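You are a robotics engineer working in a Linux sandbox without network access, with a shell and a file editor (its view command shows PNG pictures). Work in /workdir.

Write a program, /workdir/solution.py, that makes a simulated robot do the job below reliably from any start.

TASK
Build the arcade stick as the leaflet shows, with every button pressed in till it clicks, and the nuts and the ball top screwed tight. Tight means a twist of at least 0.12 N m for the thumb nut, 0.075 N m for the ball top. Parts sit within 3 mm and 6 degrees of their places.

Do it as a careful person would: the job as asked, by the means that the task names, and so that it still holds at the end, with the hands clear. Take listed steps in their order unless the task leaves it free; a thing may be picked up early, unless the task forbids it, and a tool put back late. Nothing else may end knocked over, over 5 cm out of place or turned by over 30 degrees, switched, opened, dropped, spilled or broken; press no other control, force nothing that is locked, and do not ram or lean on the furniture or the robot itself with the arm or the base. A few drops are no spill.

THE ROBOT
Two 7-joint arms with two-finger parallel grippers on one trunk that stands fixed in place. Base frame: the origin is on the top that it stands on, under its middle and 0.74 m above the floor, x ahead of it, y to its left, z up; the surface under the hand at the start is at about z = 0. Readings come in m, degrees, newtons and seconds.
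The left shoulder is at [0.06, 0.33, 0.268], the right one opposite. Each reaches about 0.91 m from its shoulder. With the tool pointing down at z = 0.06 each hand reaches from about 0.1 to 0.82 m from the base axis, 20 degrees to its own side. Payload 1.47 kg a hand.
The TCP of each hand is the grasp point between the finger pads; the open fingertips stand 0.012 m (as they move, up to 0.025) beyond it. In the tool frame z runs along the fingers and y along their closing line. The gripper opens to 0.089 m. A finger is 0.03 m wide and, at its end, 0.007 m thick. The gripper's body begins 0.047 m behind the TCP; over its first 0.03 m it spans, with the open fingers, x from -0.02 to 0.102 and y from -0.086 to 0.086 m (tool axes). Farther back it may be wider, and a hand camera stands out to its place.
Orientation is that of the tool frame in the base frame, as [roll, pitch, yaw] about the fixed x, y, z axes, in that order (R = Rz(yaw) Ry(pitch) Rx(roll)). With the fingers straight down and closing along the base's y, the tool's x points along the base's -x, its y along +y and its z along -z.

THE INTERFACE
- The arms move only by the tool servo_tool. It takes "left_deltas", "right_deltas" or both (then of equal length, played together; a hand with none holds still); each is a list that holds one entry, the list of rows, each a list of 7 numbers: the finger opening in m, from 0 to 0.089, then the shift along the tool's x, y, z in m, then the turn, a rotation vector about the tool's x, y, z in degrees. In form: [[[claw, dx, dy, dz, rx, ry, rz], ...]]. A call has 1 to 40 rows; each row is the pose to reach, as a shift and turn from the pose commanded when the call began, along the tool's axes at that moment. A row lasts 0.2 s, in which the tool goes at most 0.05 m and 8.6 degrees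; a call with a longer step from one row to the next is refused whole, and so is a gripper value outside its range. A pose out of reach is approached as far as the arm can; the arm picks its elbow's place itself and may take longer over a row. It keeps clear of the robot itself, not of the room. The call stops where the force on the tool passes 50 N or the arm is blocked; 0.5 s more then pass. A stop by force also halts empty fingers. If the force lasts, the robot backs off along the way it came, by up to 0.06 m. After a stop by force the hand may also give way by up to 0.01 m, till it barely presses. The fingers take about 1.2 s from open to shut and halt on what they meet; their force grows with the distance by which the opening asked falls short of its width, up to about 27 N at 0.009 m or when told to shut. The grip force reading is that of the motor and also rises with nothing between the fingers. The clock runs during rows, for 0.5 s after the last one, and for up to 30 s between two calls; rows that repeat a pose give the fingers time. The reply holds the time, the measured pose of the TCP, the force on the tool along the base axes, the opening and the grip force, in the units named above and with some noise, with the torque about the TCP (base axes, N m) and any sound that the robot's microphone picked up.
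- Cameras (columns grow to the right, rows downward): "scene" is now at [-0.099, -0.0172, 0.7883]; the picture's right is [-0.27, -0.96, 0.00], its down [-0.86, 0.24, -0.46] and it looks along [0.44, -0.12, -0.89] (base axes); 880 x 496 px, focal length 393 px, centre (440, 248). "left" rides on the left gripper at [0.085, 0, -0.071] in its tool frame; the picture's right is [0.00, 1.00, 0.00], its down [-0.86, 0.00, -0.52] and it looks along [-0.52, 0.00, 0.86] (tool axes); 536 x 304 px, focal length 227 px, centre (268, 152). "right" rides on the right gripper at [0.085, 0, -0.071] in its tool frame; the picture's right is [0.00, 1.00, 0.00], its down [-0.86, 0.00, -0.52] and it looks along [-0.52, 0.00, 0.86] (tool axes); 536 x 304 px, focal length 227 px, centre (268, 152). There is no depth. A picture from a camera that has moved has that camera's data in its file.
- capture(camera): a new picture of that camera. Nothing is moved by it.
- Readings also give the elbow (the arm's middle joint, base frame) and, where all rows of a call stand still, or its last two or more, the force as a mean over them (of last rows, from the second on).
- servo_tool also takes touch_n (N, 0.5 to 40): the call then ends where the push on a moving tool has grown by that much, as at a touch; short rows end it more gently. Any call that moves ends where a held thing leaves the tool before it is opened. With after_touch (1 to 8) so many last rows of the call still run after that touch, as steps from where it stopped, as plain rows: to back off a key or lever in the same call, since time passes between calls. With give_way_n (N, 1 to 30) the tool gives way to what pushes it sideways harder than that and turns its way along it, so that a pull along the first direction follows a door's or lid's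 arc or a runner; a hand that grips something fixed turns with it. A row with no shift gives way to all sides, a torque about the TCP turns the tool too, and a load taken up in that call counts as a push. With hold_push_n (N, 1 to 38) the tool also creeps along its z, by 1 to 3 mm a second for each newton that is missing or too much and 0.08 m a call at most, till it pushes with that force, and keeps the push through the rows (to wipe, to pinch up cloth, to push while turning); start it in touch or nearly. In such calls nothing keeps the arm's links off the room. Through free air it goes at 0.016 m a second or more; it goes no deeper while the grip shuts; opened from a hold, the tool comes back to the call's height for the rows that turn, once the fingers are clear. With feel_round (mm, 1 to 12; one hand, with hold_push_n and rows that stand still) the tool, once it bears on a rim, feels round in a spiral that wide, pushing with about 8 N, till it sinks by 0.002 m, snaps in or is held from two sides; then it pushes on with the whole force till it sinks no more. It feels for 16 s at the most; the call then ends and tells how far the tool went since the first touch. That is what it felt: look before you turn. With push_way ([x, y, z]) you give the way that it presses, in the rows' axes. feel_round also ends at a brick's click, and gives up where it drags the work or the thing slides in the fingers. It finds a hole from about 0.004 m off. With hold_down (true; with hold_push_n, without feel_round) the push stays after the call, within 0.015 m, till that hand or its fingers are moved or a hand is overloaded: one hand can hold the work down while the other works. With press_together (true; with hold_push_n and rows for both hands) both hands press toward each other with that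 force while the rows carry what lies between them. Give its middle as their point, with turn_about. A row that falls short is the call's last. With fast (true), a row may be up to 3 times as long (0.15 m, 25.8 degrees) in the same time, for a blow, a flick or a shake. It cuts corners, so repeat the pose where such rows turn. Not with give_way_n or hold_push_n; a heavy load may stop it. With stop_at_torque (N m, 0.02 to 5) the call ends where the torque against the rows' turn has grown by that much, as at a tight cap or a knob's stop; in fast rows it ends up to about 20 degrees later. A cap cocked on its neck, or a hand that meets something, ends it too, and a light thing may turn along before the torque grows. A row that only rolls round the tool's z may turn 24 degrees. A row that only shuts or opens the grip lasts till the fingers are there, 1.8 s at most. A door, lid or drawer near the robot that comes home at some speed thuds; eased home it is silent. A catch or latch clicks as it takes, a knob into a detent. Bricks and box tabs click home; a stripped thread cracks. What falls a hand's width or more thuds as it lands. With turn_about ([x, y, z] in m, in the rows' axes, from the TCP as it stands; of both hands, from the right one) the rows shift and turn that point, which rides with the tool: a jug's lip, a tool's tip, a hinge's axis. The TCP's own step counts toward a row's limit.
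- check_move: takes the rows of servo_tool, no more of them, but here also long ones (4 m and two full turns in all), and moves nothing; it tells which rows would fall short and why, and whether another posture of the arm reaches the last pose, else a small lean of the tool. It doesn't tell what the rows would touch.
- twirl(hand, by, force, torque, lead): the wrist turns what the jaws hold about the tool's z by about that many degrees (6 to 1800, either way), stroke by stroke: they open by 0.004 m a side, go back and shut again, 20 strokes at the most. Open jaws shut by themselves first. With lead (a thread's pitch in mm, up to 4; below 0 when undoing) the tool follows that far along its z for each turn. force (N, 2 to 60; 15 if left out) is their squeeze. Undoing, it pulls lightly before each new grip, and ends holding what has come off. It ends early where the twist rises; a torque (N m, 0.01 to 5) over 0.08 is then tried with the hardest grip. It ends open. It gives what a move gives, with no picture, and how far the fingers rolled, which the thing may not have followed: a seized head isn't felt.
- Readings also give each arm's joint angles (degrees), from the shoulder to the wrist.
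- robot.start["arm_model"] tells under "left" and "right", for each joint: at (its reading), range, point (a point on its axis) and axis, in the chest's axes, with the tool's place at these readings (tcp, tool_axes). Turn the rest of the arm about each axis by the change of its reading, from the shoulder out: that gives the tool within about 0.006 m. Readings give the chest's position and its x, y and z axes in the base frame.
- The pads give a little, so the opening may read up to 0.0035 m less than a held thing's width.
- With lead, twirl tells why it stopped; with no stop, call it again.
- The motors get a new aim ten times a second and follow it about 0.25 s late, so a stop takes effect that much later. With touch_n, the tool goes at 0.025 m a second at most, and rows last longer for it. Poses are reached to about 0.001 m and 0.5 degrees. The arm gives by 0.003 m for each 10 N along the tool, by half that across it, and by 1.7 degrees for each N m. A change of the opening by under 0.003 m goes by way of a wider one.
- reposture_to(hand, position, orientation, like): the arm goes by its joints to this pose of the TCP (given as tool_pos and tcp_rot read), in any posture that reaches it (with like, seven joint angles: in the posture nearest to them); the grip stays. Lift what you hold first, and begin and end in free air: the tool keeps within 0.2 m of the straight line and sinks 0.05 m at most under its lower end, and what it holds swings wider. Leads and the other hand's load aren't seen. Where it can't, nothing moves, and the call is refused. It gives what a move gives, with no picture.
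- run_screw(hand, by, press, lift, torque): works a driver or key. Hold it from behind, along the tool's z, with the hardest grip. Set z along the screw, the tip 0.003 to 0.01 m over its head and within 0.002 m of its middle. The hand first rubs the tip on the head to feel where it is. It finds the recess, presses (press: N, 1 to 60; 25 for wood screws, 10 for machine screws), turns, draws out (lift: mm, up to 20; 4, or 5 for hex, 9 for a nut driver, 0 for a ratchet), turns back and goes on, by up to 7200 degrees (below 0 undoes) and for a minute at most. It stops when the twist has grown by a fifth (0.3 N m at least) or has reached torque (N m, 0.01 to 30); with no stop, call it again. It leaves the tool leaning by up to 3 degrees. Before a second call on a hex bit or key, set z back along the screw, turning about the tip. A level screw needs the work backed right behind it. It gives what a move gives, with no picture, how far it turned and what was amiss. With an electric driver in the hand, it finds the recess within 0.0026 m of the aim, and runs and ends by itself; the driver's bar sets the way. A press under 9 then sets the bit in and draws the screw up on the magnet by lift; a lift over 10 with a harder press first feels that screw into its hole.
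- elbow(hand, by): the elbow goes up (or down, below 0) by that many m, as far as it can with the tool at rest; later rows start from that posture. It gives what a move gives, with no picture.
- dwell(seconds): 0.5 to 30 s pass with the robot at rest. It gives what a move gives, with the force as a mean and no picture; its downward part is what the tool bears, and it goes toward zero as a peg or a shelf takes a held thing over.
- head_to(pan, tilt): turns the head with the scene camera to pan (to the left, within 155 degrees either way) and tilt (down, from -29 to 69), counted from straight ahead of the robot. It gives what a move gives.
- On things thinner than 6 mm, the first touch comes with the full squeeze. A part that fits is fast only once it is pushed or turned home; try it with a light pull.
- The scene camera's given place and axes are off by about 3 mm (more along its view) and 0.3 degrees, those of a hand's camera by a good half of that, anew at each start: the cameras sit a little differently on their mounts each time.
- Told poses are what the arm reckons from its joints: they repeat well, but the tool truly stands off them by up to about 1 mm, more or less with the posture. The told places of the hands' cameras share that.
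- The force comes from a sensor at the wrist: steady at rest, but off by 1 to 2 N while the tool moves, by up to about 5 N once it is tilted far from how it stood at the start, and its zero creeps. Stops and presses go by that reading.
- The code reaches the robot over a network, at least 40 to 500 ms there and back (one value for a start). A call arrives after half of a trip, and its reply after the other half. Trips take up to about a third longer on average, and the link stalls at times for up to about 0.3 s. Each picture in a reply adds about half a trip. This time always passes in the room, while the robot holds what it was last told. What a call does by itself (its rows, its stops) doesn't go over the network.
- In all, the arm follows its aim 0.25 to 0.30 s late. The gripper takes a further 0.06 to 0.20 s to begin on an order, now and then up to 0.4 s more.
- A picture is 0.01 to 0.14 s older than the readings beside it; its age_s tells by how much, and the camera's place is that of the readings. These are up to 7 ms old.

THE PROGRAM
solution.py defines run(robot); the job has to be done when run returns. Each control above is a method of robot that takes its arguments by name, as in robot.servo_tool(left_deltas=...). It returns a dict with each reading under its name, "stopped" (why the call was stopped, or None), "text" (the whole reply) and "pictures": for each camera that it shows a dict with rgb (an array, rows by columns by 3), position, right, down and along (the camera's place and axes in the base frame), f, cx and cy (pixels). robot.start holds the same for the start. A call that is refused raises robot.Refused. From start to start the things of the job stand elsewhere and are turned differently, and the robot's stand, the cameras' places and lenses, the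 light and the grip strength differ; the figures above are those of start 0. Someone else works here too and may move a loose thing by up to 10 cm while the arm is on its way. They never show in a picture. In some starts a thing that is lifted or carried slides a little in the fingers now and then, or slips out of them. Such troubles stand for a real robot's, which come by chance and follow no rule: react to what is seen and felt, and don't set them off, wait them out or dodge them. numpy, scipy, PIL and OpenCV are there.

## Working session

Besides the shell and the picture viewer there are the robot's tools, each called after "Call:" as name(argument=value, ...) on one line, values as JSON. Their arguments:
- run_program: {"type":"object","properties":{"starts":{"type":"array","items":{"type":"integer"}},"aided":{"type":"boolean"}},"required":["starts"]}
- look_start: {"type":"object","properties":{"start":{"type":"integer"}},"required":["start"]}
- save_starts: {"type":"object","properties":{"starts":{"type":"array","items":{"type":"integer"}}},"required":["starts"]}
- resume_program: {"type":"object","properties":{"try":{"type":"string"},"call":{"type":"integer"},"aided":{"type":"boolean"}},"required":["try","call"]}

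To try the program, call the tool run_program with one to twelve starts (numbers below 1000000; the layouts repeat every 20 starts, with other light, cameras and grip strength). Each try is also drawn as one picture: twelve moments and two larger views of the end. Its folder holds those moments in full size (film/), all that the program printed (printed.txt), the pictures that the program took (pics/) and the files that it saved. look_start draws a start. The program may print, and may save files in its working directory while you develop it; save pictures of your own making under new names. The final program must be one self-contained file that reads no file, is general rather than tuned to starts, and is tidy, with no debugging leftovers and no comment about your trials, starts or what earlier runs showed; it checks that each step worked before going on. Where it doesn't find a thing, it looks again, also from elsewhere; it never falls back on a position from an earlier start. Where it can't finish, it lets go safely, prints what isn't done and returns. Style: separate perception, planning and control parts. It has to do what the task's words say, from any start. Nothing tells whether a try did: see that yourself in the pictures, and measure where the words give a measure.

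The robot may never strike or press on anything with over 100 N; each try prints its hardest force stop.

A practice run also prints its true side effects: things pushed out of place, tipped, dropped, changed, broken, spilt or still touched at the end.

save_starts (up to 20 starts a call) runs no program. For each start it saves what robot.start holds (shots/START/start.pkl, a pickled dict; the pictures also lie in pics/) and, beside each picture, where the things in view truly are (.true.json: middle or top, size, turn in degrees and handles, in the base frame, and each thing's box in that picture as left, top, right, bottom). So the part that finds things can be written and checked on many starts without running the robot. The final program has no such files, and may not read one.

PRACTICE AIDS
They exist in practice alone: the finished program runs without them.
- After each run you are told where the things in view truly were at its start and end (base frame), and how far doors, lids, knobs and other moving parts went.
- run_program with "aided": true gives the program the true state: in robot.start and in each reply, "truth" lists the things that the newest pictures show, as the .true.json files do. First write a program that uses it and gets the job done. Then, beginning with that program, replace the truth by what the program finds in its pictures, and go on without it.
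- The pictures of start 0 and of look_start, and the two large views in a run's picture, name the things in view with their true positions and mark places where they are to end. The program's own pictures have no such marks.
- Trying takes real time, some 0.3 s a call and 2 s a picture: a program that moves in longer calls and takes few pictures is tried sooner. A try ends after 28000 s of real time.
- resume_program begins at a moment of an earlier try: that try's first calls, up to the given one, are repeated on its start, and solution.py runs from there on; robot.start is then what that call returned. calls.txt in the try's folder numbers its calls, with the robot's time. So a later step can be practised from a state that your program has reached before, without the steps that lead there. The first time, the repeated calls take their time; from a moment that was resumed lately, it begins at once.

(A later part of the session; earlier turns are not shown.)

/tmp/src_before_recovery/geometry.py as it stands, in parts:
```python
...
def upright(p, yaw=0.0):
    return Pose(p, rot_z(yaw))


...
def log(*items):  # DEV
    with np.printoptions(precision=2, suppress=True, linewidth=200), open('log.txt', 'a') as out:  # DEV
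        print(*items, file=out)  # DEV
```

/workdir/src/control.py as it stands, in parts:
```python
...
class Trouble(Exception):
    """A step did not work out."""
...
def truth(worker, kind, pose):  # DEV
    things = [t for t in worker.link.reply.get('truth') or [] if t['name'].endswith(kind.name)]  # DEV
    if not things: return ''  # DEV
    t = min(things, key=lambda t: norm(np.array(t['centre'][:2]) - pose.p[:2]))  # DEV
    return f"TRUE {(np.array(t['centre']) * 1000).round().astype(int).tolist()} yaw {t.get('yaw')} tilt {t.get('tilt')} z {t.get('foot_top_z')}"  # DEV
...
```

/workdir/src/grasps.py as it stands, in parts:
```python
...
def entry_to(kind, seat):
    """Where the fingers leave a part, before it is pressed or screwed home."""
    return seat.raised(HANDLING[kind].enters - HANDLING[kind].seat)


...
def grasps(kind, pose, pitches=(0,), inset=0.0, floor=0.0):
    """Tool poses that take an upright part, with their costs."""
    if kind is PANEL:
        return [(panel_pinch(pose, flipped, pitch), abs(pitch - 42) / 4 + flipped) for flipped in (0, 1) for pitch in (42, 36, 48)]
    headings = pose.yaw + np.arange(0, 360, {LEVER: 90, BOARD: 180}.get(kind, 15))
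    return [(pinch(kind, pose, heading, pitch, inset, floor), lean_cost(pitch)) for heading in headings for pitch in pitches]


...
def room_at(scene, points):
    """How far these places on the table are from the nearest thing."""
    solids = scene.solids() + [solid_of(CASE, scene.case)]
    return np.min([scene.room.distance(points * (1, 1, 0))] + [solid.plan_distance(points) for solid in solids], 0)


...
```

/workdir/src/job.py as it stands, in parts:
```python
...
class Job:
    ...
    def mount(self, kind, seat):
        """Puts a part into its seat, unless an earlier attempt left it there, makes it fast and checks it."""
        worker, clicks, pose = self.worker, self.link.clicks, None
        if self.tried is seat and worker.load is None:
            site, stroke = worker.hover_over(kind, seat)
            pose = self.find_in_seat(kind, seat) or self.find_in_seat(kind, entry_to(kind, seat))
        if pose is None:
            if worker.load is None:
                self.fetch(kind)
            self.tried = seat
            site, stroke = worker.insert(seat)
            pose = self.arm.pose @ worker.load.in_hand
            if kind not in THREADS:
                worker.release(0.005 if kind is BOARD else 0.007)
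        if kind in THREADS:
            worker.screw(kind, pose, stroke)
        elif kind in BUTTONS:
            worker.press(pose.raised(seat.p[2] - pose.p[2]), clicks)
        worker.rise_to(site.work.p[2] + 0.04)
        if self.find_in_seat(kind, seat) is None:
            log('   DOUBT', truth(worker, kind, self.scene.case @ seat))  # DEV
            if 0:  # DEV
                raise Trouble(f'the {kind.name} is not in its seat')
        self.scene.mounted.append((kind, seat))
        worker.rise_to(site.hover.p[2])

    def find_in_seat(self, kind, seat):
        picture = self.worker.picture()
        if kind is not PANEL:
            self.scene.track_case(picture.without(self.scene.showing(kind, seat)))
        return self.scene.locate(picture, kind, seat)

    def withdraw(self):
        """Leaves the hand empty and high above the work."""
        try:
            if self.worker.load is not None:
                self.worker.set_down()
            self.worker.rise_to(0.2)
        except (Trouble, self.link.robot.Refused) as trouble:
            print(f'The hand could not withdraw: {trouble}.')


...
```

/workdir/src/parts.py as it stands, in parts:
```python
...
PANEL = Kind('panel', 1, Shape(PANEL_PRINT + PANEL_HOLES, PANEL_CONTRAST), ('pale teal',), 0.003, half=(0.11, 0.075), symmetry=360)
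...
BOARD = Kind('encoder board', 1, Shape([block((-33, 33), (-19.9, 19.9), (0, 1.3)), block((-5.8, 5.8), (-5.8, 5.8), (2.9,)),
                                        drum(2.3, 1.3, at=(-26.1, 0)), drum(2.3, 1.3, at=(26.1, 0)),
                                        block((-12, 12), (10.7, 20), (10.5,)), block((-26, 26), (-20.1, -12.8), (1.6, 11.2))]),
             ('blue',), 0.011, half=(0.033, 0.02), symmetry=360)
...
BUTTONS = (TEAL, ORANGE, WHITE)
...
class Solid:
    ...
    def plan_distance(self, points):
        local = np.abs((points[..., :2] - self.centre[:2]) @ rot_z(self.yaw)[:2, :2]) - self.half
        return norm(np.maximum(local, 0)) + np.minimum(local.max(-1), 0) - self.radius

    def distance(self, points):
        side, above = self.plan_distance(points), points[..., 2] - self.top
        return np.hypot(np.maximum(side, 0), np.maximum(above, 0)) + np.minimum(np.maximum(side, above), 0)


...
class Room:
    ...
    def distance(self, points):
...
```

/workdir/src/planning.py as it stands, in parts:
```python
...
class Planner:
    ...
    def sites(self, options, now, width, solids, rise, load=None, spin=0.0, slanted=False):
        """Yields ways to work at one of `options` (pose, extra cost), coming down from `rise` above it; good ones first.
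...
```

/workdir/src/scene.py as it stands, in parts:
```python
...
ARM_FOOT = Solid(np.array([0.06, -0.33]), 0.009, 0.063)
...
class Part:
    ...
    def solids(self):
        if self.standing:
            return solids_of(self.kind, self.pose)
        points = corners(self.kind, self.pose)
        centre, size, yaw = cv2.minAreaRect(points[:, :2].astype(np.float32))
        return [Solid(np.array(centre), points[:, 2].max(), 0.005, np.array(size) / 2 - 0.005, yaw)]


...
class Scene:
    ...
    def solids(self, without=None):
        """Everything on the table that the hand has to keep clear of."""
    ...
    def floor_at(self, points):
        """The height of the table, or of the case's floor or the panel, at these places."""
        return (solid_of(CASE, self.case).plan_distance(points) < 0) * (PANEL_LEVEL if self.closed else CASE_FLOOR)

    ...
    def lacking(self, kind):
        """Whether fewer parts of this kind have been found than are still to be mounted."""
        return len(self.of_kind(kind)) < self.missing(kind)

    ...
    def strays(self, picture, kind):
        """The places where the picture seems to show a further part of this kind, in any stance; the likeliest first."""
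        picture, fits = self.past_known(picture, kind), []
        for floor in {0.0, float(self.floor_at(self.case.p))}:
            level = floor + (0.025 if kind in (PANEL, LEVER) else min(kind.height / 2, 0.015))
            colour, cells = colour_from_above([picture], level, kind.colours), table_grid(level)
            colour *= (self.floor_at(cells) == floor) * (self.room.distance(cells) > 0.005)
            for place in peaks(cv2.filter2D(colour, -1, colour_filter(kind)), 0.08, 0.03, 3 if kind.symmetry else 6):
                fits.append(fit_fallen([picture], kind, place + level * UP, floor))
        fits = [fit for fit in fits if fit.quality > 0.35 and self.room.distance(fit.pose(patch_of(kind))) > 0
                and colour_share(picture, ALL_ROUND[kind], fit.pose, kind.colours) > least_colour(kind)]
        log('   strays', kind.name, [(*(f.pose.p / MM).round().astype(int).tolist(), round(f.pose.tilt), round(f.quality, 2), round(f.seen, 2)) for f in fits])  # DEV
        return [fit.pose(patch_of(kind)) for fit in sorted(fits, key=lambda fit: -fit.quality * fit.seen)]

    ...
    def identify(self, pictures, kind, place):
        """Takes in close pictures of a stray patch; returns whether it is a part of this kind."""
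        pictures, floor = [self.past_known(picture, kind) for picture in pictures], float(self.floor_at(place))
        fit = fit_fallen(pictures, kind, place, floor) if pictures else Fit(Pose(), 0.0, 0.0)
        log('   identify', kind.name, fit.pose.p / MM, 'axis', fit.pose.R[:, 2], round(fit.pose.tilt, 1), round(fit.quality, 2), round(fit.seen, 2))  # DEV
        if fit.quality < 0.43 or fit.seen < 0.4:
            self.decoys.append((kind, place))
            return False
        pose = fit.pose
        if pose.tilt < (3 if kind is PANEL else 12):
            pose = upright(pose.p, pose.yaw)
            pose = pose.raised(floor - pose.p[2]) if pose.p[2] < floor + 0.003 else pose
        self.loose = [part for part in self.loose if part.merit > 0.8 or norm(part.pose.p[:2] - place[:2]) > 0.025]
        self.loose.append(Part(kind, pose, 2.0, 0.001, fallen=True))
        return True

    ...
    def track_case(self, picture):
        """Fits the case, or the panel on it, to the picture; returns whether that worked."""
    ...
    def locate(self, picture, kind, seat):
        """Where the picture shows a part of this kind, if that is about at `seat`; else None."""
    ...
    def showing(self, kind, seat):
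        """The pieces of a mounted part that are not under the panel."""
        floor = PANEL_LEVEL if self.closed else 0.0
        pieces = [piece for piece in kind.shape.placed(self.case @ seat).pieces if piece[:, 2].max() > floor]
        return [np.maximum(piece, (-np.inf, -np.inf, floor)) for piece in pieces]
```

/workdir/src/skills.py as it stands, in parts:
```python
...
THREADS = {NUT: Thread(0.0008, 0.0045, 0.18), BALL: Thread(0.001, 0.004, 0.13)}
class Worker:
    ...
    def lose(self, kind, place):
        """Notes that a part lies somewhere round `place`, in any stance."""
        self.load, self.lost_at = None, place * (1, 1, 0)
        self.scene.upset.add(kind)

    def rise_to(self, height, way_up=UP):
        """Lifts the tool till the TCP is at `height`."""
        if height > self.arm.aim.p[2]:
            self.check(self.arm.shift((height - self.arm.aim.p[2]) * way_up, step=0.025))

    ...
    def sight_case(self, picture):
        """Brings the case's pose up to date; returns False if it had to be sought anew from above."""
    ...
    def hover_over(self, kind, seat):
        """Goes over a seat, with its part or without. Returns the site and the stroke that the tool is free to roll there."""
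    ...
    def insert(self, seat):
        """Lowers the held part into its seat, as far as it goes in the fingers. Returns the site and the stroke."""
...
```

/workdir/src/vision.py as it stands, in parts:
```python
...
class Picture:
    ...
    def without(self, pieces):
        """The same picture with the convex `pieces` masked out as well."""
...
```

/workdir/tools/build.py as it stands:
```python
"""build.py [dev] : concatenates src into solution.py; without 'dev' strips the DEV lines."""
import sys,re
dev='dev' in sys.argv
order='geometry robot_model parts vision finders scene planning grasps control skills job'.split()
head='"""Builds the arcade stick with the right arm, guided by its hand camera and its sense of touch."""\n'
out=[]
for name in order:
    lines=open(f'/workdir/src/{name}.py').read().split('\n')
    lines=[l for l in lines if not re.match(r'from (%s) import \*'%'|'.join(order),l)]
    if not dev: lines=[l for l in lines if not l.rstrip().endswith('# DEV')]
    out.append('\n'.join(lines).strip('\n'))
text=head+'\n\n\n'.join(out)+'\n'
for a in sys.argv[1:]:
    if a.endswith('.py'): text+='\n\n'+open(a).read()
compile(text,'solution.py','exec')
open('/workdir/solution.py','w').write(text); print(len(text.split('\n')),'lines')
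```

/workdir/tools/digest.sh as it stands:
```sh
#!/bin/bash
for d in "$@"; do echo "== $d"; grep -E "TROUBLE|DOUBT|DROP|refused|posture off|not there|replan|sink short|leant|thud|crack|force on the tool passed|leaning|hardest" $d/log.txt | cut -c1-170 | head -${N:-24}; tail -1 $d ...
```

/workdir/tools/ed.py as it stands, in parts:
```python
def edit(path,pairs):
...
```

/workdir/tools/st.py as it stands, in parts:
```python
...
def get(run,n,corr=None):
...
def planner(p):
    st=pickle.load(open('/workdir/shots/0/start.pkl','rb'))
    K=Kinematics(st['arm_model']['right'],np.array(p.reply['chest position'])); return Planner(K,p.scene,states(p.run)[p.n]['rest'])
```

```bash
cd /workdir && cat tools/ed.py && python3 - <<'E'
import sys; sys.path.insert(0,'tools')
from ed import edit
edit('job.py',[
(('        worker, clicks, pose = self.worker, self.link.clicks, None\n','        if pose is None:\n'),
'''        worker, clicks, pose = self.worker, self.link.clicks, None
        if self.tried is seat and worker.load is None:
            site, stroke, pose = self.revisit(kind, seat)
'''),
(('        if self.find_in_seat(kind, seat) is None:\n','    def withdraw'),
'''        picture = worker.picture()
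        if kind is not PANEL:
            self.scene.track_case(picture.without(self.scene.showing(kind, seat)))
        felt_home = kind in THREADS or kind in BUTTONS
        if self.scene.locate(picture, kind, seat) is None:  # DEV
            log('   DOUBT', truth(worker, kind, self.scene.case @ seat))  # DEV
        if not felt_home and self.scene.locate(picture, kind, seat) is None:
            raise Trouble(f'the {kind.name} is not in its seat')
        self.scene.mounted.append((kind, seat))
        worker.rise_to(site.hover.p[2])

    def revisit(self, kind, seat):
        """Looks whether the last attempt left the part in its seat. Returns the site, the stroke, and its pose or None."""
        worker = self.worker
        for _ in range(2):
            site, stroke = worker.hover_over(kind, seat)
            picture = worker.picture()
            if kind is PANEL or worker.sight_case(picture.without(self.scene.showing(kind, seat))):
                break
        pose = self.scene.locate(picture, kind, seat) or self.scene.locate(picture, kind, entry_to(kind, seat))
        if pose is None:
            self.tried = None
            if worker.lost_at is None and self.scene.lacking(kind):
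                worker.lose(kind, (self.scene.case @ seat).p)
        return site, stroke, pose

'''),
])
edit('scene.py',[
("if fit.quality < 0.43 or fit.seen < 0.4:","if fit.quality < 0.46 or fit.seen < 0.4:"),
("colour *= (self.floor_at(cells) == floor) * (self.room.distance(cells) > 0.005)",
 "colour *= (self.floor_at(cells) == floor) * (self.room.distance(cells) > 0.005) * (ARM_FOOT.plan_distance(cells) > 0)"),
])
E
sed -n '/def mount/,/def withdraw/p' src/job.py; python3 tools/build.py dev
```

```text
def edit(path,pairs):
    path='/workdir/src/'+path; s=open(path).read()
    for a,b in pairs:
        if isinstance(a,tuple):
            assert s.count(a[0])==1,(path,a[0],s.count(a[0])); i=s.index(a[0]); j=s.index(a[1],i) if a[1] else len(s); s=s[:i]+b+s[j:]
        else:
            assert s.count(a)==1,(path,a,s.count(a)); s=s.replace(a,b)
    open(path,'w').write(s)
    def mount(self, kind, seat):
        """Puts a part into its seat, unless an earlier attempt left it there, makes it fast and checks it."""
        worker, clicks, pose = self.worker, self.link.clicks, None
        if self.tried is seat and worker.load is None:
            site, stroke, pose = self.revisit(kind, seat)
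        if pose is None:
            if worker.load is None:
                self.fetch(kind)
            self.tried = seat
            site, stroke = worker.insert(seat)
            pose = self.arm.pose @ worker.load.in_hand
            if kind not in THREADS:
                worker.release(0.005 if kind is BOARD else 0.007)
        if kind in THREADS:
            worker.screw(kind, pose, stroke)
        elif kind in BUTTONS:
            worker.press(pose.raised(seat.p[2] - pose.p[2]), clicks)
        worker.rise_to(site.work.p[2] + 0.04)
        picture = worker.picture()
        if kind is not PANEL:
            self.scene.track_case(picture.without(self.scene.showing(kind, seat)))
        felt_home = kind in THREADS or kind in BUTTONS
        if self.scene.locate(picture, kind, seat) is None:  # DEV
            log('   DOUBT', truth(worker, kind, self.scene.case @ seat))  # DEV
        if not felt_home and self.scene.locate(picture, kind, seat) is None:
            raise Trouble(f'the {kind.name} is not in its seat')
        self.scene.mounted.append((kind, seat))
        worker.rise_to(site.hover.p[2])

    def revisit(self, kind, seat):
        """Looks whether the last attempt left the part in its seat. Returns the site, the stroke, and its pose or None."""
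        worker = self.worker
        for _ in range(2):
            site, stroke = worker.hover_over(kind, seat)
            picture = worker.picture()
            if kind is PANEL or worker.sight_case(picture.without(self.scene.showing(kind, seat))):
                break
        pose = self.scene.locate(picture, kind, seat) or self.scene.locate(picture, kind, entry_to(kind, seat))
        if pose is None:
            self.tried = None
            if worker.lost_at is None and self.scene.lacking(kind):
                worker.lose(kind, (self.scene.case @ seat).p)
        return site, stroke, pose

    def withdraw(self):
2359 lines
```

Call:
run_program(starts=[80,81,82,83], aided=true)

```text
start 80: the program ran to its end; ended at 751 s after 560 calls; force stops 0; side effects: none; picture: runs/034_start80/film.png
truly, at the start (base frame, m): encoder board middle [0.477, 0.232, 0.006], turned 29.0 degrees; lever unit middle [0.443, -0.051, 0.042], turned 17.0 degrees; control panel middle [0.283, 0.132, 0.014], turned 3.0 degrees; shaft sleeve middle [0.459, 0.006, 0.019], turned 106.0 degrees; dust washer middle [0.46, 0.071, 0.011], turned 83.0 degrees; thumb nut middle [0.379, -0.039, 0.008], turned -54.0 degrees; thumb nut middle [0.072, -0.153, 0.008], turned 117.0 degrees; thumb nut middle [0.458, -0.175, 0.008], turned -7.0 degrees; thumb nut middle [0.447, -0.38, 0.008], turned 82.0 degrees; orange button middle [0.405, -0.195, 0.014], turned -50.0 degrees; orange button middle [0.339, -0.371, 0.014], turned 128.0 degrees; teal button middle [0.317, -0.244, 0.014], turned -13.0 degrees; teal button middle [0.117, -0.216, 0.014], turned -159.0 degrees; teal button middle [0.218, -0.304, 0.014], turned 118.0 degrees; white button middle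 [0.149, -0.055, 0.014], turned 134.0 degrees; white button middle [0.259, -0.235, 0.014], turned -132.0 degrees
truly, at the end (base frame, m): encoder board middle [0.456, 0.225, 0.006], turned 29.0 degrees; lever unit middle [0.259, -0.022, 0.05], turned 90.0 degrees; control panel middle [0.283, 0.132, 0.014], turned 3.0 degrees; shaft sleeve middle [0.459, 0.006, 0.019], turned 106.0 degrees; dust washer middle [0.46, 0.071, 0.011], turned 83.0 degrees; thumb nut middle [0.379, -0.039, 0.008], turned -54.0 degrees; thumb nut middle [0.072, -0.153, 0.008], turned 117.0 degrees; thumb nut middle [0.458, -0.175, 0.008], turned -7.0 degrees; orange button middle [0.405, -0.195, 0.014], turned -50.0 degrees; orange button middle [0.339, -0.371, 0.014], turned 128.0 degrees; teal button middle [0.317, -0.244, 0.014], turned -13.0 degrees; teal button middle [0.117, -0.216, 0.014], turned -159.0 degrees; teal button middle [0.218, -0.304, 0.014], turned 118.0 degrees; white button middle [0.149, -0.055, 0.014], turned 134.0 degrees; white button middle [0.259, -0.235, 0.014], turned -132.0 degrees; white button middle [0.283, -0.386, 0.014], turned -98.0 degrees
trouble: the arm took another posture than planned 20
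trouble: the encoder board could not be taken 196
trouble: the encoder board could not be taken 317
trouble: the encoder board could not be taken 438
trouble: the encoder board could not be taken 559
Stopped because the encoder board could not be taken. Not done: encoder board, panel, thumb nut, thumb nut, thumb nut, thumb nut, teal button, teal button, teal button, orange button, orange button, orange button, white button, white button, white button, shaft sleeve, dust washer, ball top.

start 81: the program ran to its end; ended at 1304 s after 747 calls; force stops 0; side effects: none; picture: runs/034_start81/film.png
truly, at the start (base frame, m): encoder board middle [0.432, -0.2, 0.006], turned 61.0 degrees; lever unit middle [0.427, 0.138, 0.042], turned -168.0 degrees; control panel middle [0.196, 0.063, 0.014], turned -19.0 degrees; shaft sleeve middle [0.471, -0.406, 0.019], turned -159.0 degrees; dust washer middle [0.396, 0.054, 0.011], turned 78.0 degrees; thumb nut middle [0.124, -0.189, 0.008], turned 146.0 degrees; thumb nut middle [0.457, -0.346, 0.008], turned -113.0 degrees; thumb nut middle [0.475, -0.095, 0.008], turned -113.0 degrees; thumb nut middle [0.411, -0.44, 0.008], turned -129.0 degrees; orange button middle [0.45, -0.522, 0.014], turned 123.0 degrees; teal button middle [0.324, -0.525, 0.014], turned 25.0 degrees; teal button middle [0.322, -0.428, 0.014], turned -156.0 degrees; white button middle [0.414, -0.035, 0.014], turned -7.0 degrees; white button middle [0.224, -0.344, 0.014], turned 153.0 degrees; ball top middle [0.393, -0.3, 0.016], turned -176.0 degrees; washer stand middle [0.396, 0.054, 0.008], turned 78.0 degrees
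truly, at the end (base frame, m): encoder board middle [0.295, -0.22, 0.019], turned -90.0 degrees; lever unit middle [0.259, -0.122, 0.05], turned -179.0 degrees; control panel middle [0.266, -0.18, 0.05], turned -90.0 degrees; shaft sleeve middle [0.259, -0.122, 0.061], turned 43.0 degrees; dust washer middle [0.259, -0.123, 0.052], turned 64.0 degrees; thumb nut middle [0.328, -0.082, 0.059], turned 12.0 degrees; thumb nut middle [0.328, -0.278, 0.059], turned -159.0 degrees; thumb nut middle [0.202, -0.278, 0.059], turned -150.0 degrees; thumb nut middle [0.202, -0.082, 0.059], turned -57.0 degrees; orange button middle [0.234, -0.258, 0.045], turned 155.0 degrees; orange button middle [0.238, -0.22, 0.045], turned -42.0 degrees; orange button middle [0.23, -0.182, 0.045], turned 95.0 degrees; teal button middle [0.272, -0.258, 0.045], turned 56.0 degrees; teal button middle [0.276, -0.22, 0.045], turned -21.0 degrees; teal button middle [0.268, -0.182, 0.045], turned -70.0 degrees; white button middle [0.316, -0.238, 0.045], turned -88.0 degrees
The arcade stick is built.

start 82: the program ran to its end; ended at 1192 s after 703 calls; force stops 0; side effects: none; picture: runs/034_start82/film.png
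truly, at the start (base frame, m): encoder board middle [0.478, -0.355, 0.006], turned 58.0 degrees; lever unit middle [0.419, -0.246, 0.042], turned -180.0 degrees; control panel middle [0.224, -0.145, 0.014], turned 2.0 degrees; shaft sleeve middle [0.502, -0.681, 0.019], turned -95.0 degrees; dust washer middle [0.399, -0.172, 0.011], turned 83.0 degrees; thumb nut middle [0.422, -0.488, 0.008], turned -49.0 degrees; thumb nut middle [0.409, -0.576, 0.008], turned -176.0 degrees; thumb nut middle [0.409, -0.725, 0.008], turned 112.0 degrees; thumb nut middle [0.463, -0.46, 0.008], turned 11.0 degrees; orange button middle [0.323, -0.719, 0.014], turned 92.0 degrees; orange button middle [0.291, -0.628, 0.014], turned -143.0 degrees; orange button middle [0.202, -0.723, 0.014], turned 25.0 degrees; teal button middle [0.201, -0.642, 0.014], turned -86.0 degrees; teal button middle [0.007, -0.629, 0.014], turned -70.0 degrees; teal button middle [0.124, -0.677, 0.014], turned 138.0 degrees; white button middle [0.155, -0.272, 0.014], turned 99.0 degrees
truly, at the end (base frame, m): encoder board middle [0.294, -0.42, 0.019], turned -90.0 degrees; lever unit middle [0.258, -0.321, 0.05], turned -179.0 degrees; control panel middle [0.264, -0.378, 0.05], turned -90.0 degrees; shaft sleeve middle [0.257, -0.321, 0.061], turned -23.0 degrees; dust washer middle [0.258, -0.321, 0.052], turned 112.0 degrees; thumb nut middle [0.201, -0.477, 0.059], turned -148.0 degrees; thumb nut middle [0.327, -0.477, 0.059], turned 144.0 degrees; thumb nut middle [0.201, -0.281, 0.059], turned 6.0 degrees; thumb nut middle [0.327, -0.281, 0.059], turned -58.0 degrees; orange button middle [0.236, -0.418, 0.045], turned 139.0 degrees; orange button middle [0.228, -0.38, 0.045], turned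 64.0 degrees; orange button middle [0.232, -0.456, 0.045], turned 171.0 degrees; teal button middle [0.266, -0.38, 0.045], turned 27.0 degrees; teal button middle [0.27, -0.456, 0.045], turned 18.0 degrees; teal button middle [0.274, -0.418, 0.045], turned -176.0 degrees; white button middle [0.314, -0.403, 0.045], turned -175.0 degrees
trouble: the orange button slipped out of the fingers 378
The arcade stick is built.

start 83: the program ran to its end; ended at 1133 s after 655 calls; force stops 0; side effects: none; picture: runs/034_start83/film.png
truly, at the start (base frame, m): encoder board middle [0.476, -0.484, 0.006], turned 146.0 degrees; lever unit middle [0.393, -0.189, 0.042], turned 95.0 degrees; control panel middle [0.196, -0.105, 0.014], turned -26.0 degrees; shaft sleeve middle [0.232, -0.704, 0.019], turned -100.0 degrees; dust washer middle [0.475, -0.206, 0.011], turned 125.0 degrees; thumb nut middle [0.326, -0.601, 0.008], turned -17.0 degrees; thumb nut middle [0.406, -0.413, 0.008], turned -163.0 degrees; thumb nut middle [0.384, -0.465, 0.008], turned 54.0 degrees; thumb nut middle [0.016, -0.507, 0.008], turned -133.0 degrees; orange button middle [0.285, -0.546, 0.014], turned -106.0 degrees; orange button middle [0.099, -0.468, 0.014], turned 179.0 degrees; orange button middle [0.379, -0.705, 0.014], turned -37.0 degrees; teal button middle [0.495, -0.598, 0.014], turned -172.0 degrees; teal button middle [0.268, -0.609, 0.014], turned -132.0 degrees; teal button middle [0.212, -0.749, 0.014], turned 90.0 degrees; white button middle [0.042, -0.711, 0.014], turned -85.0 degrees
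truly, at the end (base frame, m): lever unit middle [0.259, -0.321, 0.05], turned 91.0 degrees; control panel middle [0.266, -0.379, 0.05], turned -90.0 degrees; shaft sleeve middle [0.259, -0.321, 0.061], turned -10.0 degrees; dust washer middle [0.259, -0.32, 0.052], turned 129.0 degrees; thumb nut middle [0.202, -0.282, 0.059], turned -112.0 degrees; thumb nut middle [0.328, -0.281, 0.059], turned 19.0 degrees; thumb nut middle [0.328, -0.477, 0.059], turned 40.0 degrees; orange button middle [0.234, -0.457, 0.045], turned -71.0 degrees; orange button middle [0.23, -0.381, 0.045], turned -117.0 degrees; orange button middle [0.238, -0.419, 0.045], turned 12.0 degrees; teal button middle [0.272, -0.457, 0.045], turned 159.0 degrees; teal button middle [0.268, -0.381, 0.045], turned -86.0 degrees; teal button middle [0.276, -0.419, 0.045], turned 146.0 degrees; white button middle [0.316, -0.403, 0.045], turned -22.0 degrees; white button middle [0.316, -0.436, 0.045], turned 51.0 degrees; white button middle [0.316, -0.37, 0.045], turned -75.0 degrees
The arcade stick is built.
```

```bash
cd /workdir && N=14 tools/digest.sh runs/034* && sed -n 1,60p runs/034_start80/log.txt | cut -c1-200
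```

```text
== runs/034_start80
   posture off [-17.7   7.2  78.5 106.3  26.5 136.   86.7] [ -2.  97. 120. 111.  -3. 115. 167.]
TROUBLE the arm took another posture than planned 20
 approach encoder board [476.62 231.95   0.  ] leaning 30 5.4 0.04 0.014
 approach encoder board [455.09 225.98  -0.  ] leaning 20 2.2 0.04 0.014
 approach encoder board [454.97 224.73   0.  ] leaning 20 1.6 0.04 0.014
 approach encoder board [454.94 225.22  -0.  ] leaning 20 1.8 0.04 0.014
 approach encoder board [455.55 225.6   -0.  ] leaning 20 1.8 0.04 0.014
 approach encoder board [455.18 224.62   0.  ] leaning 20 1.6 0.04 0.014
 approach encoder board [455.58 225.53  -0.  ] leaning 20 1.8 0.04 0.014
 approach encoder board [455.25 225.38  -0.  ] leaning 20 1.8 0.04 0.014
TROUBLE the encoder board could not be taken 196
 approach encoder board [455.75 225.86  -0.  ] leaning 20 2.1 0.04 0.014
 approach encoder board [455.4  225.56   0.  ] leaning 20 1.8 0.04 0.014
 approach encoder board [455.44 225.3   -0.  ] leaning 20 1.7 0.04 0.014
Stopped because the encoder board could not be taken. Not done: encoder board, panel, thumb nut, thumb nut, thumb nut, thumb nut, teal button, teal button, teal button, orange button, orange button, o
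== runs/034_start81
 approach thumb nut [ 124.53 -189.1     0.  ] leaning 20 3.2 0.0195 0.014
 approach teal button [ 176.49 -432.28    0.  ] leaning 30 3.8 0.0328 0.014
 approach teal button [ 324.33 -526.04    0.  ] leaning 20 3.2 0.0328 0.014
 approach orange button [ 148.91 -542.79    0.  ] leaning 30 4.3 0.0328 0.014
 approach white button [ 224.37 -344.9     0.  ] leaning 20 4.5 0.0268 0.014
 approach white button [ 103.59 -425.39    0.  ] leaning 30 6.3 0.0268 0.014
The arcade stick is built.
== runs/034_start82
   refused [ -57.   29.   94.  139.   -4.   79. -140.] [-101.   -6.   69.  136.   37.   79. -148.]
   refused [-104.   -7.   72.  136.   38.   80. -148.] [-132.   21.  107.  139.   11.   62. -135.]
 approach thumb nut [ 408.85 -724.12    0.  ] leaning 20 3.2 0.0195 0.014
   refused [ 13. -17. -11. 142.  74.  -8. -84.] [ 46. -29. -23. 150. 114. -34. -84.]
   refused [ 36.  12. -96. 141.  26.  57. -90.] [ 23. -14. -75. 134.  11.  57. -84.]
TROUBLE the orange button slipped out of the fingers 378
 approach orange button [ 302.58 -631.69   14.15] leaning 30 4.9 0.0328 0.014
   refused [ 30. -18. -46. 141.  75.  -9. -94.] [  39.  -29.  -43.  147.  114.  -35. -115.]
 approach orange button [ 201.63 -722.71    0.  ] leaning 20 3.2 0.0328 0.014
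 approach white button [ 138.91 -481.44    0.  ] leaning 20 2.5 0.0268 0.014
 approach white button [ 153.91 -271.05    0.  ] leaning 30 8.3 0.0268 0.014
The arcade stick is built.
== runs/034_start83
 approach thumb nut [  16.06 -506.93    0.  ] leaning 20 2.1 0.0195 0.014
   refused [  4. -26.  -6. 152.  74.  -8. -78.] [ 41. -34. -21. 155. 116. -35. -84.]
 approach teal button [ 211.64 -748.28    0.  ] leaning 30 4.6 0.0328 0.014
 approach orange button [  98.76 -467.99    0.  ] leaning 30 3.7 0.0328 0.014
 approach shaft sleeve [ 235.71 -689.93    0.  ] leaning 58 22.0 0.0136 0.014
   not there
The arcade stick is built.
  picture 5 8.7 [ 366.1 -299.9  345.1] [-89. -37.  69. 102.  20. 120. 152.]
  picture 9 13.4 [363.9 118.7 185.3] [-78. -11. 141. 120. -33.  42.  87.]
  picture 13 19.0 [ 364.  -116.2  185.6] [ 14. -34.  30. 162. -10.  25.  52.]
  picture 16 22.6 [ 368.8 -333.1  185.6] [ -0. -51.  10. 174. -19.  34.  51.]
  picture 19 27.8 [ 222.5 -351.8  169.5] [-67. -29.  60. 145.  11.  96. 157.]
   posture off [-17.7   7.2  78.5 106.3  26.5 136.   86.7] [ -2.  97. 120. 111.  -3. 115. 167.]
TROUBLE the arm took another posture than planned 20
  picture 24 35.1 [ 361.7 -282.3  345.8] [-50. -16.  56. 106.  -0. 111. 152.]
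  picture 27 38.6 [364.2 114.1 185.2] [ 12.  14.  55. 119. -54.  52. 100.]
  picture 30 42.1 [ 363.9 -120.8  185.7] [ 15. -35.  28. 163. -11.  26.  52.]
  picture 33 45.6 [ 368.7 -337.1  185.5] [ -0. -51.   9. 174. -20.  34.  51.]
  picture 36 50.8 [ 222.5 -356.1  169.8] [-73. -35.  65. 145.  13.  97. 151.]
  picture 41 57.9 [  57.4 -120.7  169.7] [-24.  32. 155. 158. -41.  92. 153.]
  picture 46 64.5 [103.8 114.3 185.2] [ 19.  46.  97. 121. -69.  96. 139.]
  picture 51 72.6 [255.7 100.8 142. ] [  0.  18.  68. 123. -21.  52. -59.]
  picture 54 76.0 [255.3 101.1 142.3] [ 18.  10.  49. 124. -10.  50.  43.]
  picture 57 79.4 [255.6 100.8 142. ] [ 30.   8.  36. 124.  -6.  49. 150.]
calibration [-0.43  0.52  2.34 -0.05  0.03  0.03  0.12] [283.52 131.32  12.  ] 3.031954024989261 0.9218943035529289 0.8764607679465777
room -0.49558229570291656 [[-0.3280000000000156, 0.11549999999997529, 0.5275000000000005], [0.13699999999997448, 0.46049999999996793, 0.5375000000000005]] case [264.9  -80.92   0.  ] -90.0172651361433
   lever unit 1 [(443, -52, np.float64(0.97))]
   encoder board 1 [(477, 232, np.float64(0.99))]
   thumb nut 4 [(458, -175, np.float64(1.06)), (378, -40, np.float64(0.99)), (446, -381, np.float64(1.04)), (72, -154, np.float64(1.03))]
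   teal button 3 [(218, -306, np.float64(1.15)), (317, -245, np.float64(1.08)), (117, -217, np.float64(1.04))]
   orange button 3 [(339, -371, np.float64(1.16)), (405, -195, np.float64(0.96)), (283, -451, np.float64(1.16))]
   white button 3 [(282, -386, np.float64(1.02)), (260, -237, np.float64(1.07)), (150, -56, np.float64(1.01))]
   shaft sleeve 1 [(459, 5, np.float64(1.2))]
   dust washer 1 [(460, 70, np.float64(0.9))]
   ball top 1 [(444, -272, np.float64(0.92))]
STEP lever unit [-58  -6] 58 81.7
 approach lever unit [442.83 -51.72   0.  ]  0 0.6 0.052 0.014
  picture 62 94.7 [443.  -52.1 142.2] [  0.   8.  37. 124.  -7.  50.  24.]
   seen [443.55 -51.67   0.  ] 0.7 0.96 TRUE [443, -51, 42] yaw 17.0 tilt 0 z [0.0, 0.083]
   grip 0.052 [-0.75  0.27  0.73]
 hover lever unit 2.7 0.0
  picture 69 106.2 [258.2 -24.1 177.9] [ -8. -35.  60. 141.  34.  63. -61.]
      held0 [-0.23 -0.12  0.  ] 0.78 slid [-0.23  0.07  0.25] 0.8
   held [-0.12 -0.23  0.  ] [258.37 -23.42 130.2 ] 89.6 lean 0.2 0.78 0.76 TRUE [258, -24, 172] yaw 90.0 tilt 0 z [0.13, 0.213]
   case [264.82 -80.03] -90.08 0.73 0.58
     # 71 servo_tool 110.7 ['stopped in row 6 touch'] [-0.7 -0.7  0.5]
   left -0.3 [0.07 0.  ] TRUE [259, -22, 50] yaw 90.0 tilt 0 z [0.008, 0.091]
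  picture 75 114.3 [258.8 -22.8  95.4] [-17. -24.  76. 147.  34.  44. -59.]
   case [264.93 -79.83] -90.15 0.62 0.6
   sits lever unit [ 0.28 -1.14] 0.65 1.0 colour 0.22
   sits lever unit [ 0.28 -1.14] 0.65 1.0 colour 0.22
STEP encoder board [40 30] 76 116.0
 approach encoder board [476.62 231.95   0.  ] leaning 30 5.4 0.04 0.014
  picture 80 120.7 [451.2 217.7 124.6] [  48.   32.    9.  101.  -41.   26. -121.]
   seen [476.46 231.96   0.  ] -0.2 1.03 TRUE [477, 232, 6] yaw 29.0 tilt 0 z [0.0, 0.011]
   grip 0.04 [ 0.36  0.44 -0.44]
  picture 87 130.3 [452.3 223.1 124. ] [  48.   33.   10.   99.  -42.   27. -120.]
   set down [455.09 225.98  -0.21] 0 30 fall -0.3
 approach encoder board [455.09 225.98  -0.  ] leaning 20 2.2 0.04 0.014
  picture 95 140.2 [440.3 217.7 123.7] [  49.   33.   10.   95.  -25.   36. -135.]
   seen [454.97 226.13   0.  ] -0.1 1.01 TRUE [455, 227, 6] yaw 29.0 tilt 0 z [0.0, 0.011]
   grip 0.04 [ 0.    0.01 -0.5 ]
  picture 102 149.6 [454.6 224.6 123.4] [  52.   36.    6.   91.  -20.   37. -139.]
     # 104 servo_tool 154.0 ['stopped in row 5 touch'] [0.7 0.  0. ]
   set down [454.97 224.73   0.  ] 0 20 fall 0.0
 approach encoder board [454.97 224.73   0.  ] leaning 20 1.6 0.04 0.014
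  picture 110 159.5 [440.2 216.6 123.7] [  52.   33.    6.   96.  -21.   36. -137.]
```

View /workdir/runs/034_start81/film.png

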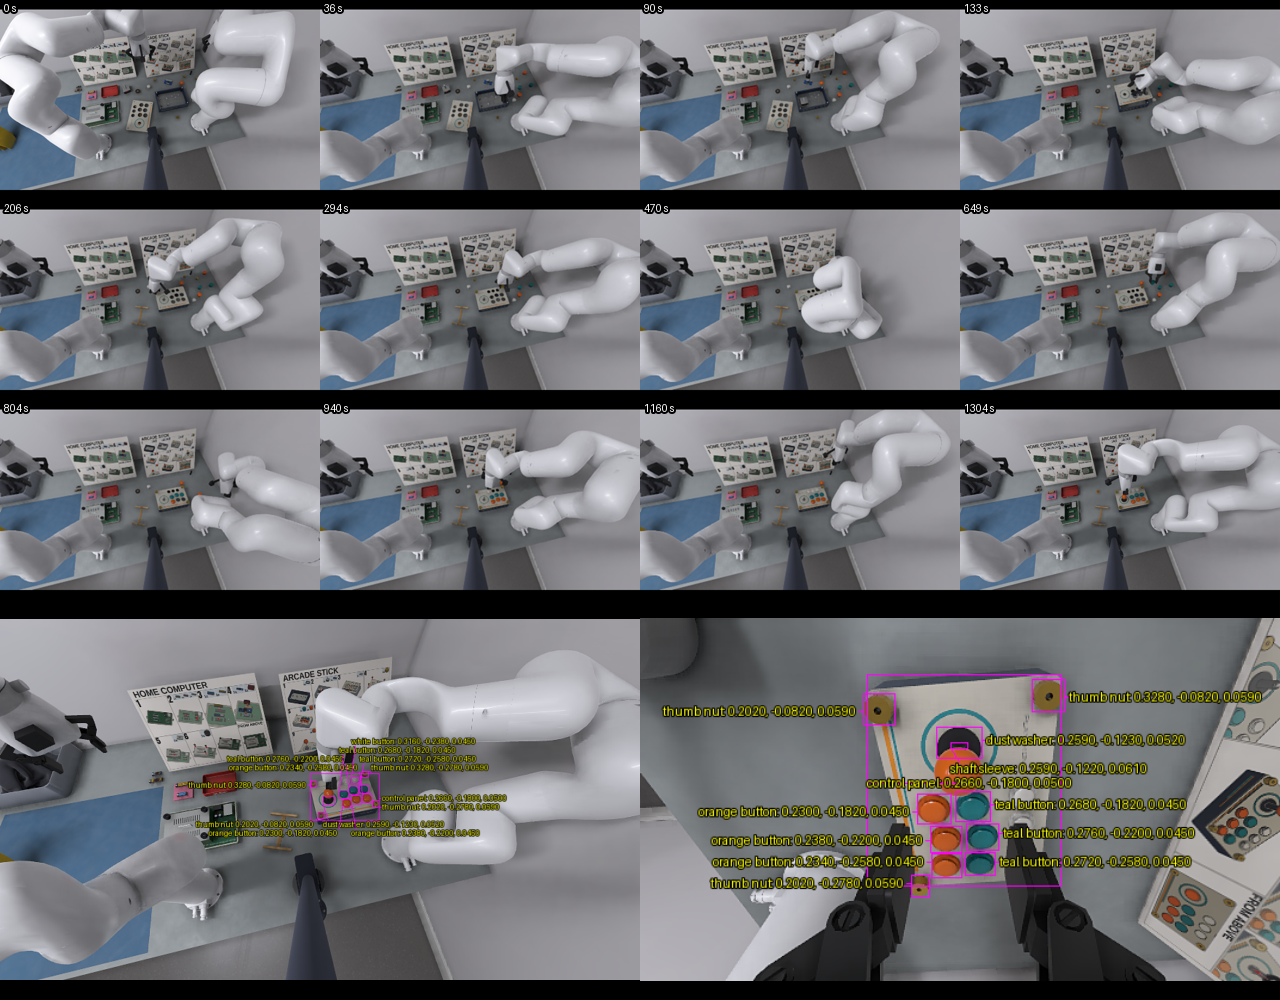

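```bash
cd /workdir && grep -n -A22 "TROUBLE the orange" runs/034_start82/log.txt | cut -c1-200; grep -n -B8 -A14 "not there" runs/034_start83/log.txt | cut -c1-200
```

```text
210:TROUBLE the orange button slipped out of the fingers 378
211-SEEK orange button [ 291.13 -627.7 ] 379
212-  picture 383 725.8 [ 255.7 -627.3  185.6] [-54. -28. -16. 156.  32.  44. -91.]
213-   strays orange button [(301, -631, 16, 87, np.float64(0.64), 1.0)]
214-  picture 387 732.8 [ 316.4 -613.9  122.8] [ -59.   -7.   11.  144.    2.   43. -139.]
215-  picture 390 740.6 [ 294.4 -635.3  123. ] [-72.  -7.  19. 143.   4.  44. 125.]
216-  picture 393 745.1 [ 312.9 -629.6  125. ] [-51. -14.   2. 155.  -7.  24.  17.]
217-   identify orange button [ 302.58 -631.69   14.15] axis [ 0.95 -0.29  0.1 ] 84.2 0.64 1.0
218-    TRUE [316, -636, 16] yaw -111.0 tilt 84 z [-0.009, 0.04]
219- approach orange button [ 302.58 -631.69   14.15] leaning 30 4.9 0.0328 0.014
220-  picture 397 751.2 [ 353.8 -646.8  130.2] [-45.  21.   4. 106. -13.  81. -18.]
221-   fallen seen [-0.09  0.55  0.  ] 0.68 1.0
222-   seen [ 302.49 -631.14   14.15] -0.7 2.0 TRUE [316, -636, 16] yaw -111.0 tilt 84 z [-0.009, 0.04]
223-   grip 0.0324 [ 0.19 -0.73 -0.2 ]
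224-  picture 404 764.8 [ 422.6 -617.7  125.5] [-15.  27.  -3. 109. -44.  82. 141.]
225-     # 406 servo_tool 768.7 ['stopped in row 4 touch'] [0.  0.2 0.3]
226-   set down [ 409.84 -629.53   -0.42] 0 54 fall -0.4
227-SEEK orange button [ 409.84 -629.53] 408
228-  picture 412 775.7 [ 445.6 -629.6  184.7] [-17.  29. -18.  87.  -8.  92. 148.]
229-   strays orange button [(409, -629, -3, 0, np.float64(0.59), 1.0)]
230-  picture 416 782.4 [ 390.6 -639.5  117.2] [  5.   9. -48. 130.   9.  45. 100.]
231-  picture 419 786.9 [ 419.  -647.5  117.5] [  2.  14. -45. 124.  14.  47.   9.]
232-  picture 422 791.0 [ 427.  -618.   117.1] [  0.  10. -39. 127.   9.  45. -74.]
332-   press 7 1 0.7
333-  picture 576 979.2 [ 315.8 -435.2  124.6] [ -26.  -31.    5.  163.    3.   47. -130.]
334-   case [ 265.78 -378.13] -89.62 0.96 0.21
335-   sits white button [0.2  0.34] 0.47 1.0 colour 0.38
336-STEP shaft sleeve [-58  -6] 577 980.5
337- no grasp shaft sleeve [ 232.   -702.89    0.  ]
338- approach shaft sleeve [ 235.71 -689.93    0.  ] leaning 58 22.0 0.0136 0.014
339-  picture 581 994.6 [ 219.3 -626.9  141.4] [ -26.  -47.  -46.  179. -134.   39.  119.]
340:   not there
341- approach shaft sleeve [ 232.   -702.89    0.  ]  0 3.5 0.0136 0.014
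342-  picture 586 1001.4 [ 232.  -703.3  141.6] [-114.   -6.   48.  137.    6.   47.  110.]
343-   seen [ 231.89 -703.75    0.  ] 0.0 1.18 TRUE [232, -704, 19] yaw -100.0 tilt 0 z [0.0, 0.038]
344-   grip 0.0132 [ 0.41  0.15 -0.03]
345- hover shaft sleeve 10.3 0.0
346-  picture 593 1013.6 [ 259.9 -320.2  176.8] [ 32. -65. -26. 167. -24.  76. 101.]
347-      held0 [ 0.09 -0.68  0.  ] 0.7 slid [-0.6   1.65 -2.72] 0.91
348-   held [-1.74  0.15  2.73] [ 259.59 -318.72  127.68] 105.3 lean 0.2 0.91 0.55 TRUE [260, -320, 149] yaw 5.0 tilt 0 z [0.13, 0.169]
349-   case [ 265.97 -378.39] -89.62 0.94 0.39
350-     # 595 servo_tool 1017.1 ['stopped in row 7 touch'] [-0.6  0.3  0.3]
351-   left 37.1 [0.69 0.  ] TRUE [261, -322, 101] yaw 5.0 tilt 0 z [0.082, 0.12]
352-     # 596 servo_tool 1018.3 ['stopped in row 3 touch'] [-0.2  0.1  0.5]
353-   left 37.1 [ 1.19 -0.1 ] TRUE [261, -322, 101] yaw 5.0 tilt 0 z [0.082, 0.12]
354-     # 597 servo_tool 1025.2 ['the right tool went since the first touch: [-0.0022, 0.0013, -0.0399]', 'stopped in row 2 (right hand): it sank and bears again, or is held from two sides'] [-0.6  0
```

```bash
cd /workdir && cat > /tmp/a.py <<'E'
import sys; sys.path.insert(0,'/workdir/tools')
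from st import *
for run,n in (('034_start80',95),('034_start82',383)):
    p=get(run,n); pl=planner(p); sc=p.scene; print('wall',sc.room.wall_y,sc.room.leaflets,'case',sc.case.p)
    sc.loose=[]; sc.homes={}
    ys=np.arange(sc.room.wall_y+.15,sc.case.p[1]+.33,.06)
    print('     '+' '.join(f'{y:5.2f}' for y in ys))
    for x in np.arange(.14,.48,.04):
        row=[]
        for y in ys:
            worst=0
            if room_at(sc,np.array([x,y,0]))<.05: row.append('    .'); continue
            for yaw in (0,45,90,135):
                s=next(pl.sites(grasps(BOARD,upright(np.array([x,y,0]),yaw)),None,.054,sc.solids(),.095),None)
                worst=max(worst,99 if s is None else s.cost)
            row.append(f'{worst:5.1f}')
        print(f'{x:4.2f}',*row)
E
python3 /tmp/a.py
```

```text
wall -0.49558229570291656 [(np.float64(-0.3280000000000156), np.float64(0.11549999999997529), np.float64(0.5275000000000005)), (np.float64(0.13699999999997448), np.float64(0.46049999999996793), np.float64(0.5375000000000005))] case [ 0.26 -0.08  0.  ]
     -0.35 -0.29 -0.23 -0.17 -0.11 -0.05  0.01  0.07  0.13  0.19
0.14     .     .  99.0     .     .  99.0  99.0  99.0   0.8  99.0
0.18  99.0  99.0     .     .     .     .     .     .   0.0  99.0
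0.22  12.8   7.6     .     .     .     .     .     .   0.0   0.3
0.26   7.9   7.5     .     .     .     .     .     .   0.0   0.3
0.30   0.5   0.3     .     .     .     .     .     .   0.0   0.2
0.34   0.1   0.2     .     .     .     .     .     .   0.0   0.1
0.38   1.2   1.2  99.0     .     .     .     .   5.8   0.0   0.0
0.42   0.9   0.6   0.1   0.2   0.8   0.1   0.0   0.0   0.0   0.0
0.46   0.7   0.7   0.9   0.9   0.1   0.0   0.0   0.0   0.0   0.0
wall -0.7940926382372441 [(np.float64(-0.6105000000000096), np.float64(0.23799999999997268), np.float64(0.5325000000000004))] case [ 0.26 -0.38  0.  ]
     -0.64 -0.58 -0.52 -0.46 -0.40 -0.34 -0.28 -0.22 -0.16 -0.10
0.14   1.2   0.0  99.0     .     .     .     .  99.0   7.8   2.0
0.18   1.1   0.0     .     .     .     .     .     .   3.9   0.1
0.22   0.9   0.8     .     .     .     .     .     .   1.0   0.0
0.26   0.2   1.2     .     .     .     .     .     .   0.0   0.8
0.30   0.2   1.0     .     .     .     .     .     .   0.4   1.2
0.34   0.8   0.1     .     .     .     .     .     .   1.2   0.7
0.38   0.3   0.5  99.0     .     .     .     .  99.0   0.6   0.2
0.42   0.0   0.5   0.6   0.1   0.4   0.7   0.6   0.1   0.2   0.7
0.46   0.0   0.0   0.4   0.8   0.5   0.3   0.4   0.7   0.6   0.1
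```

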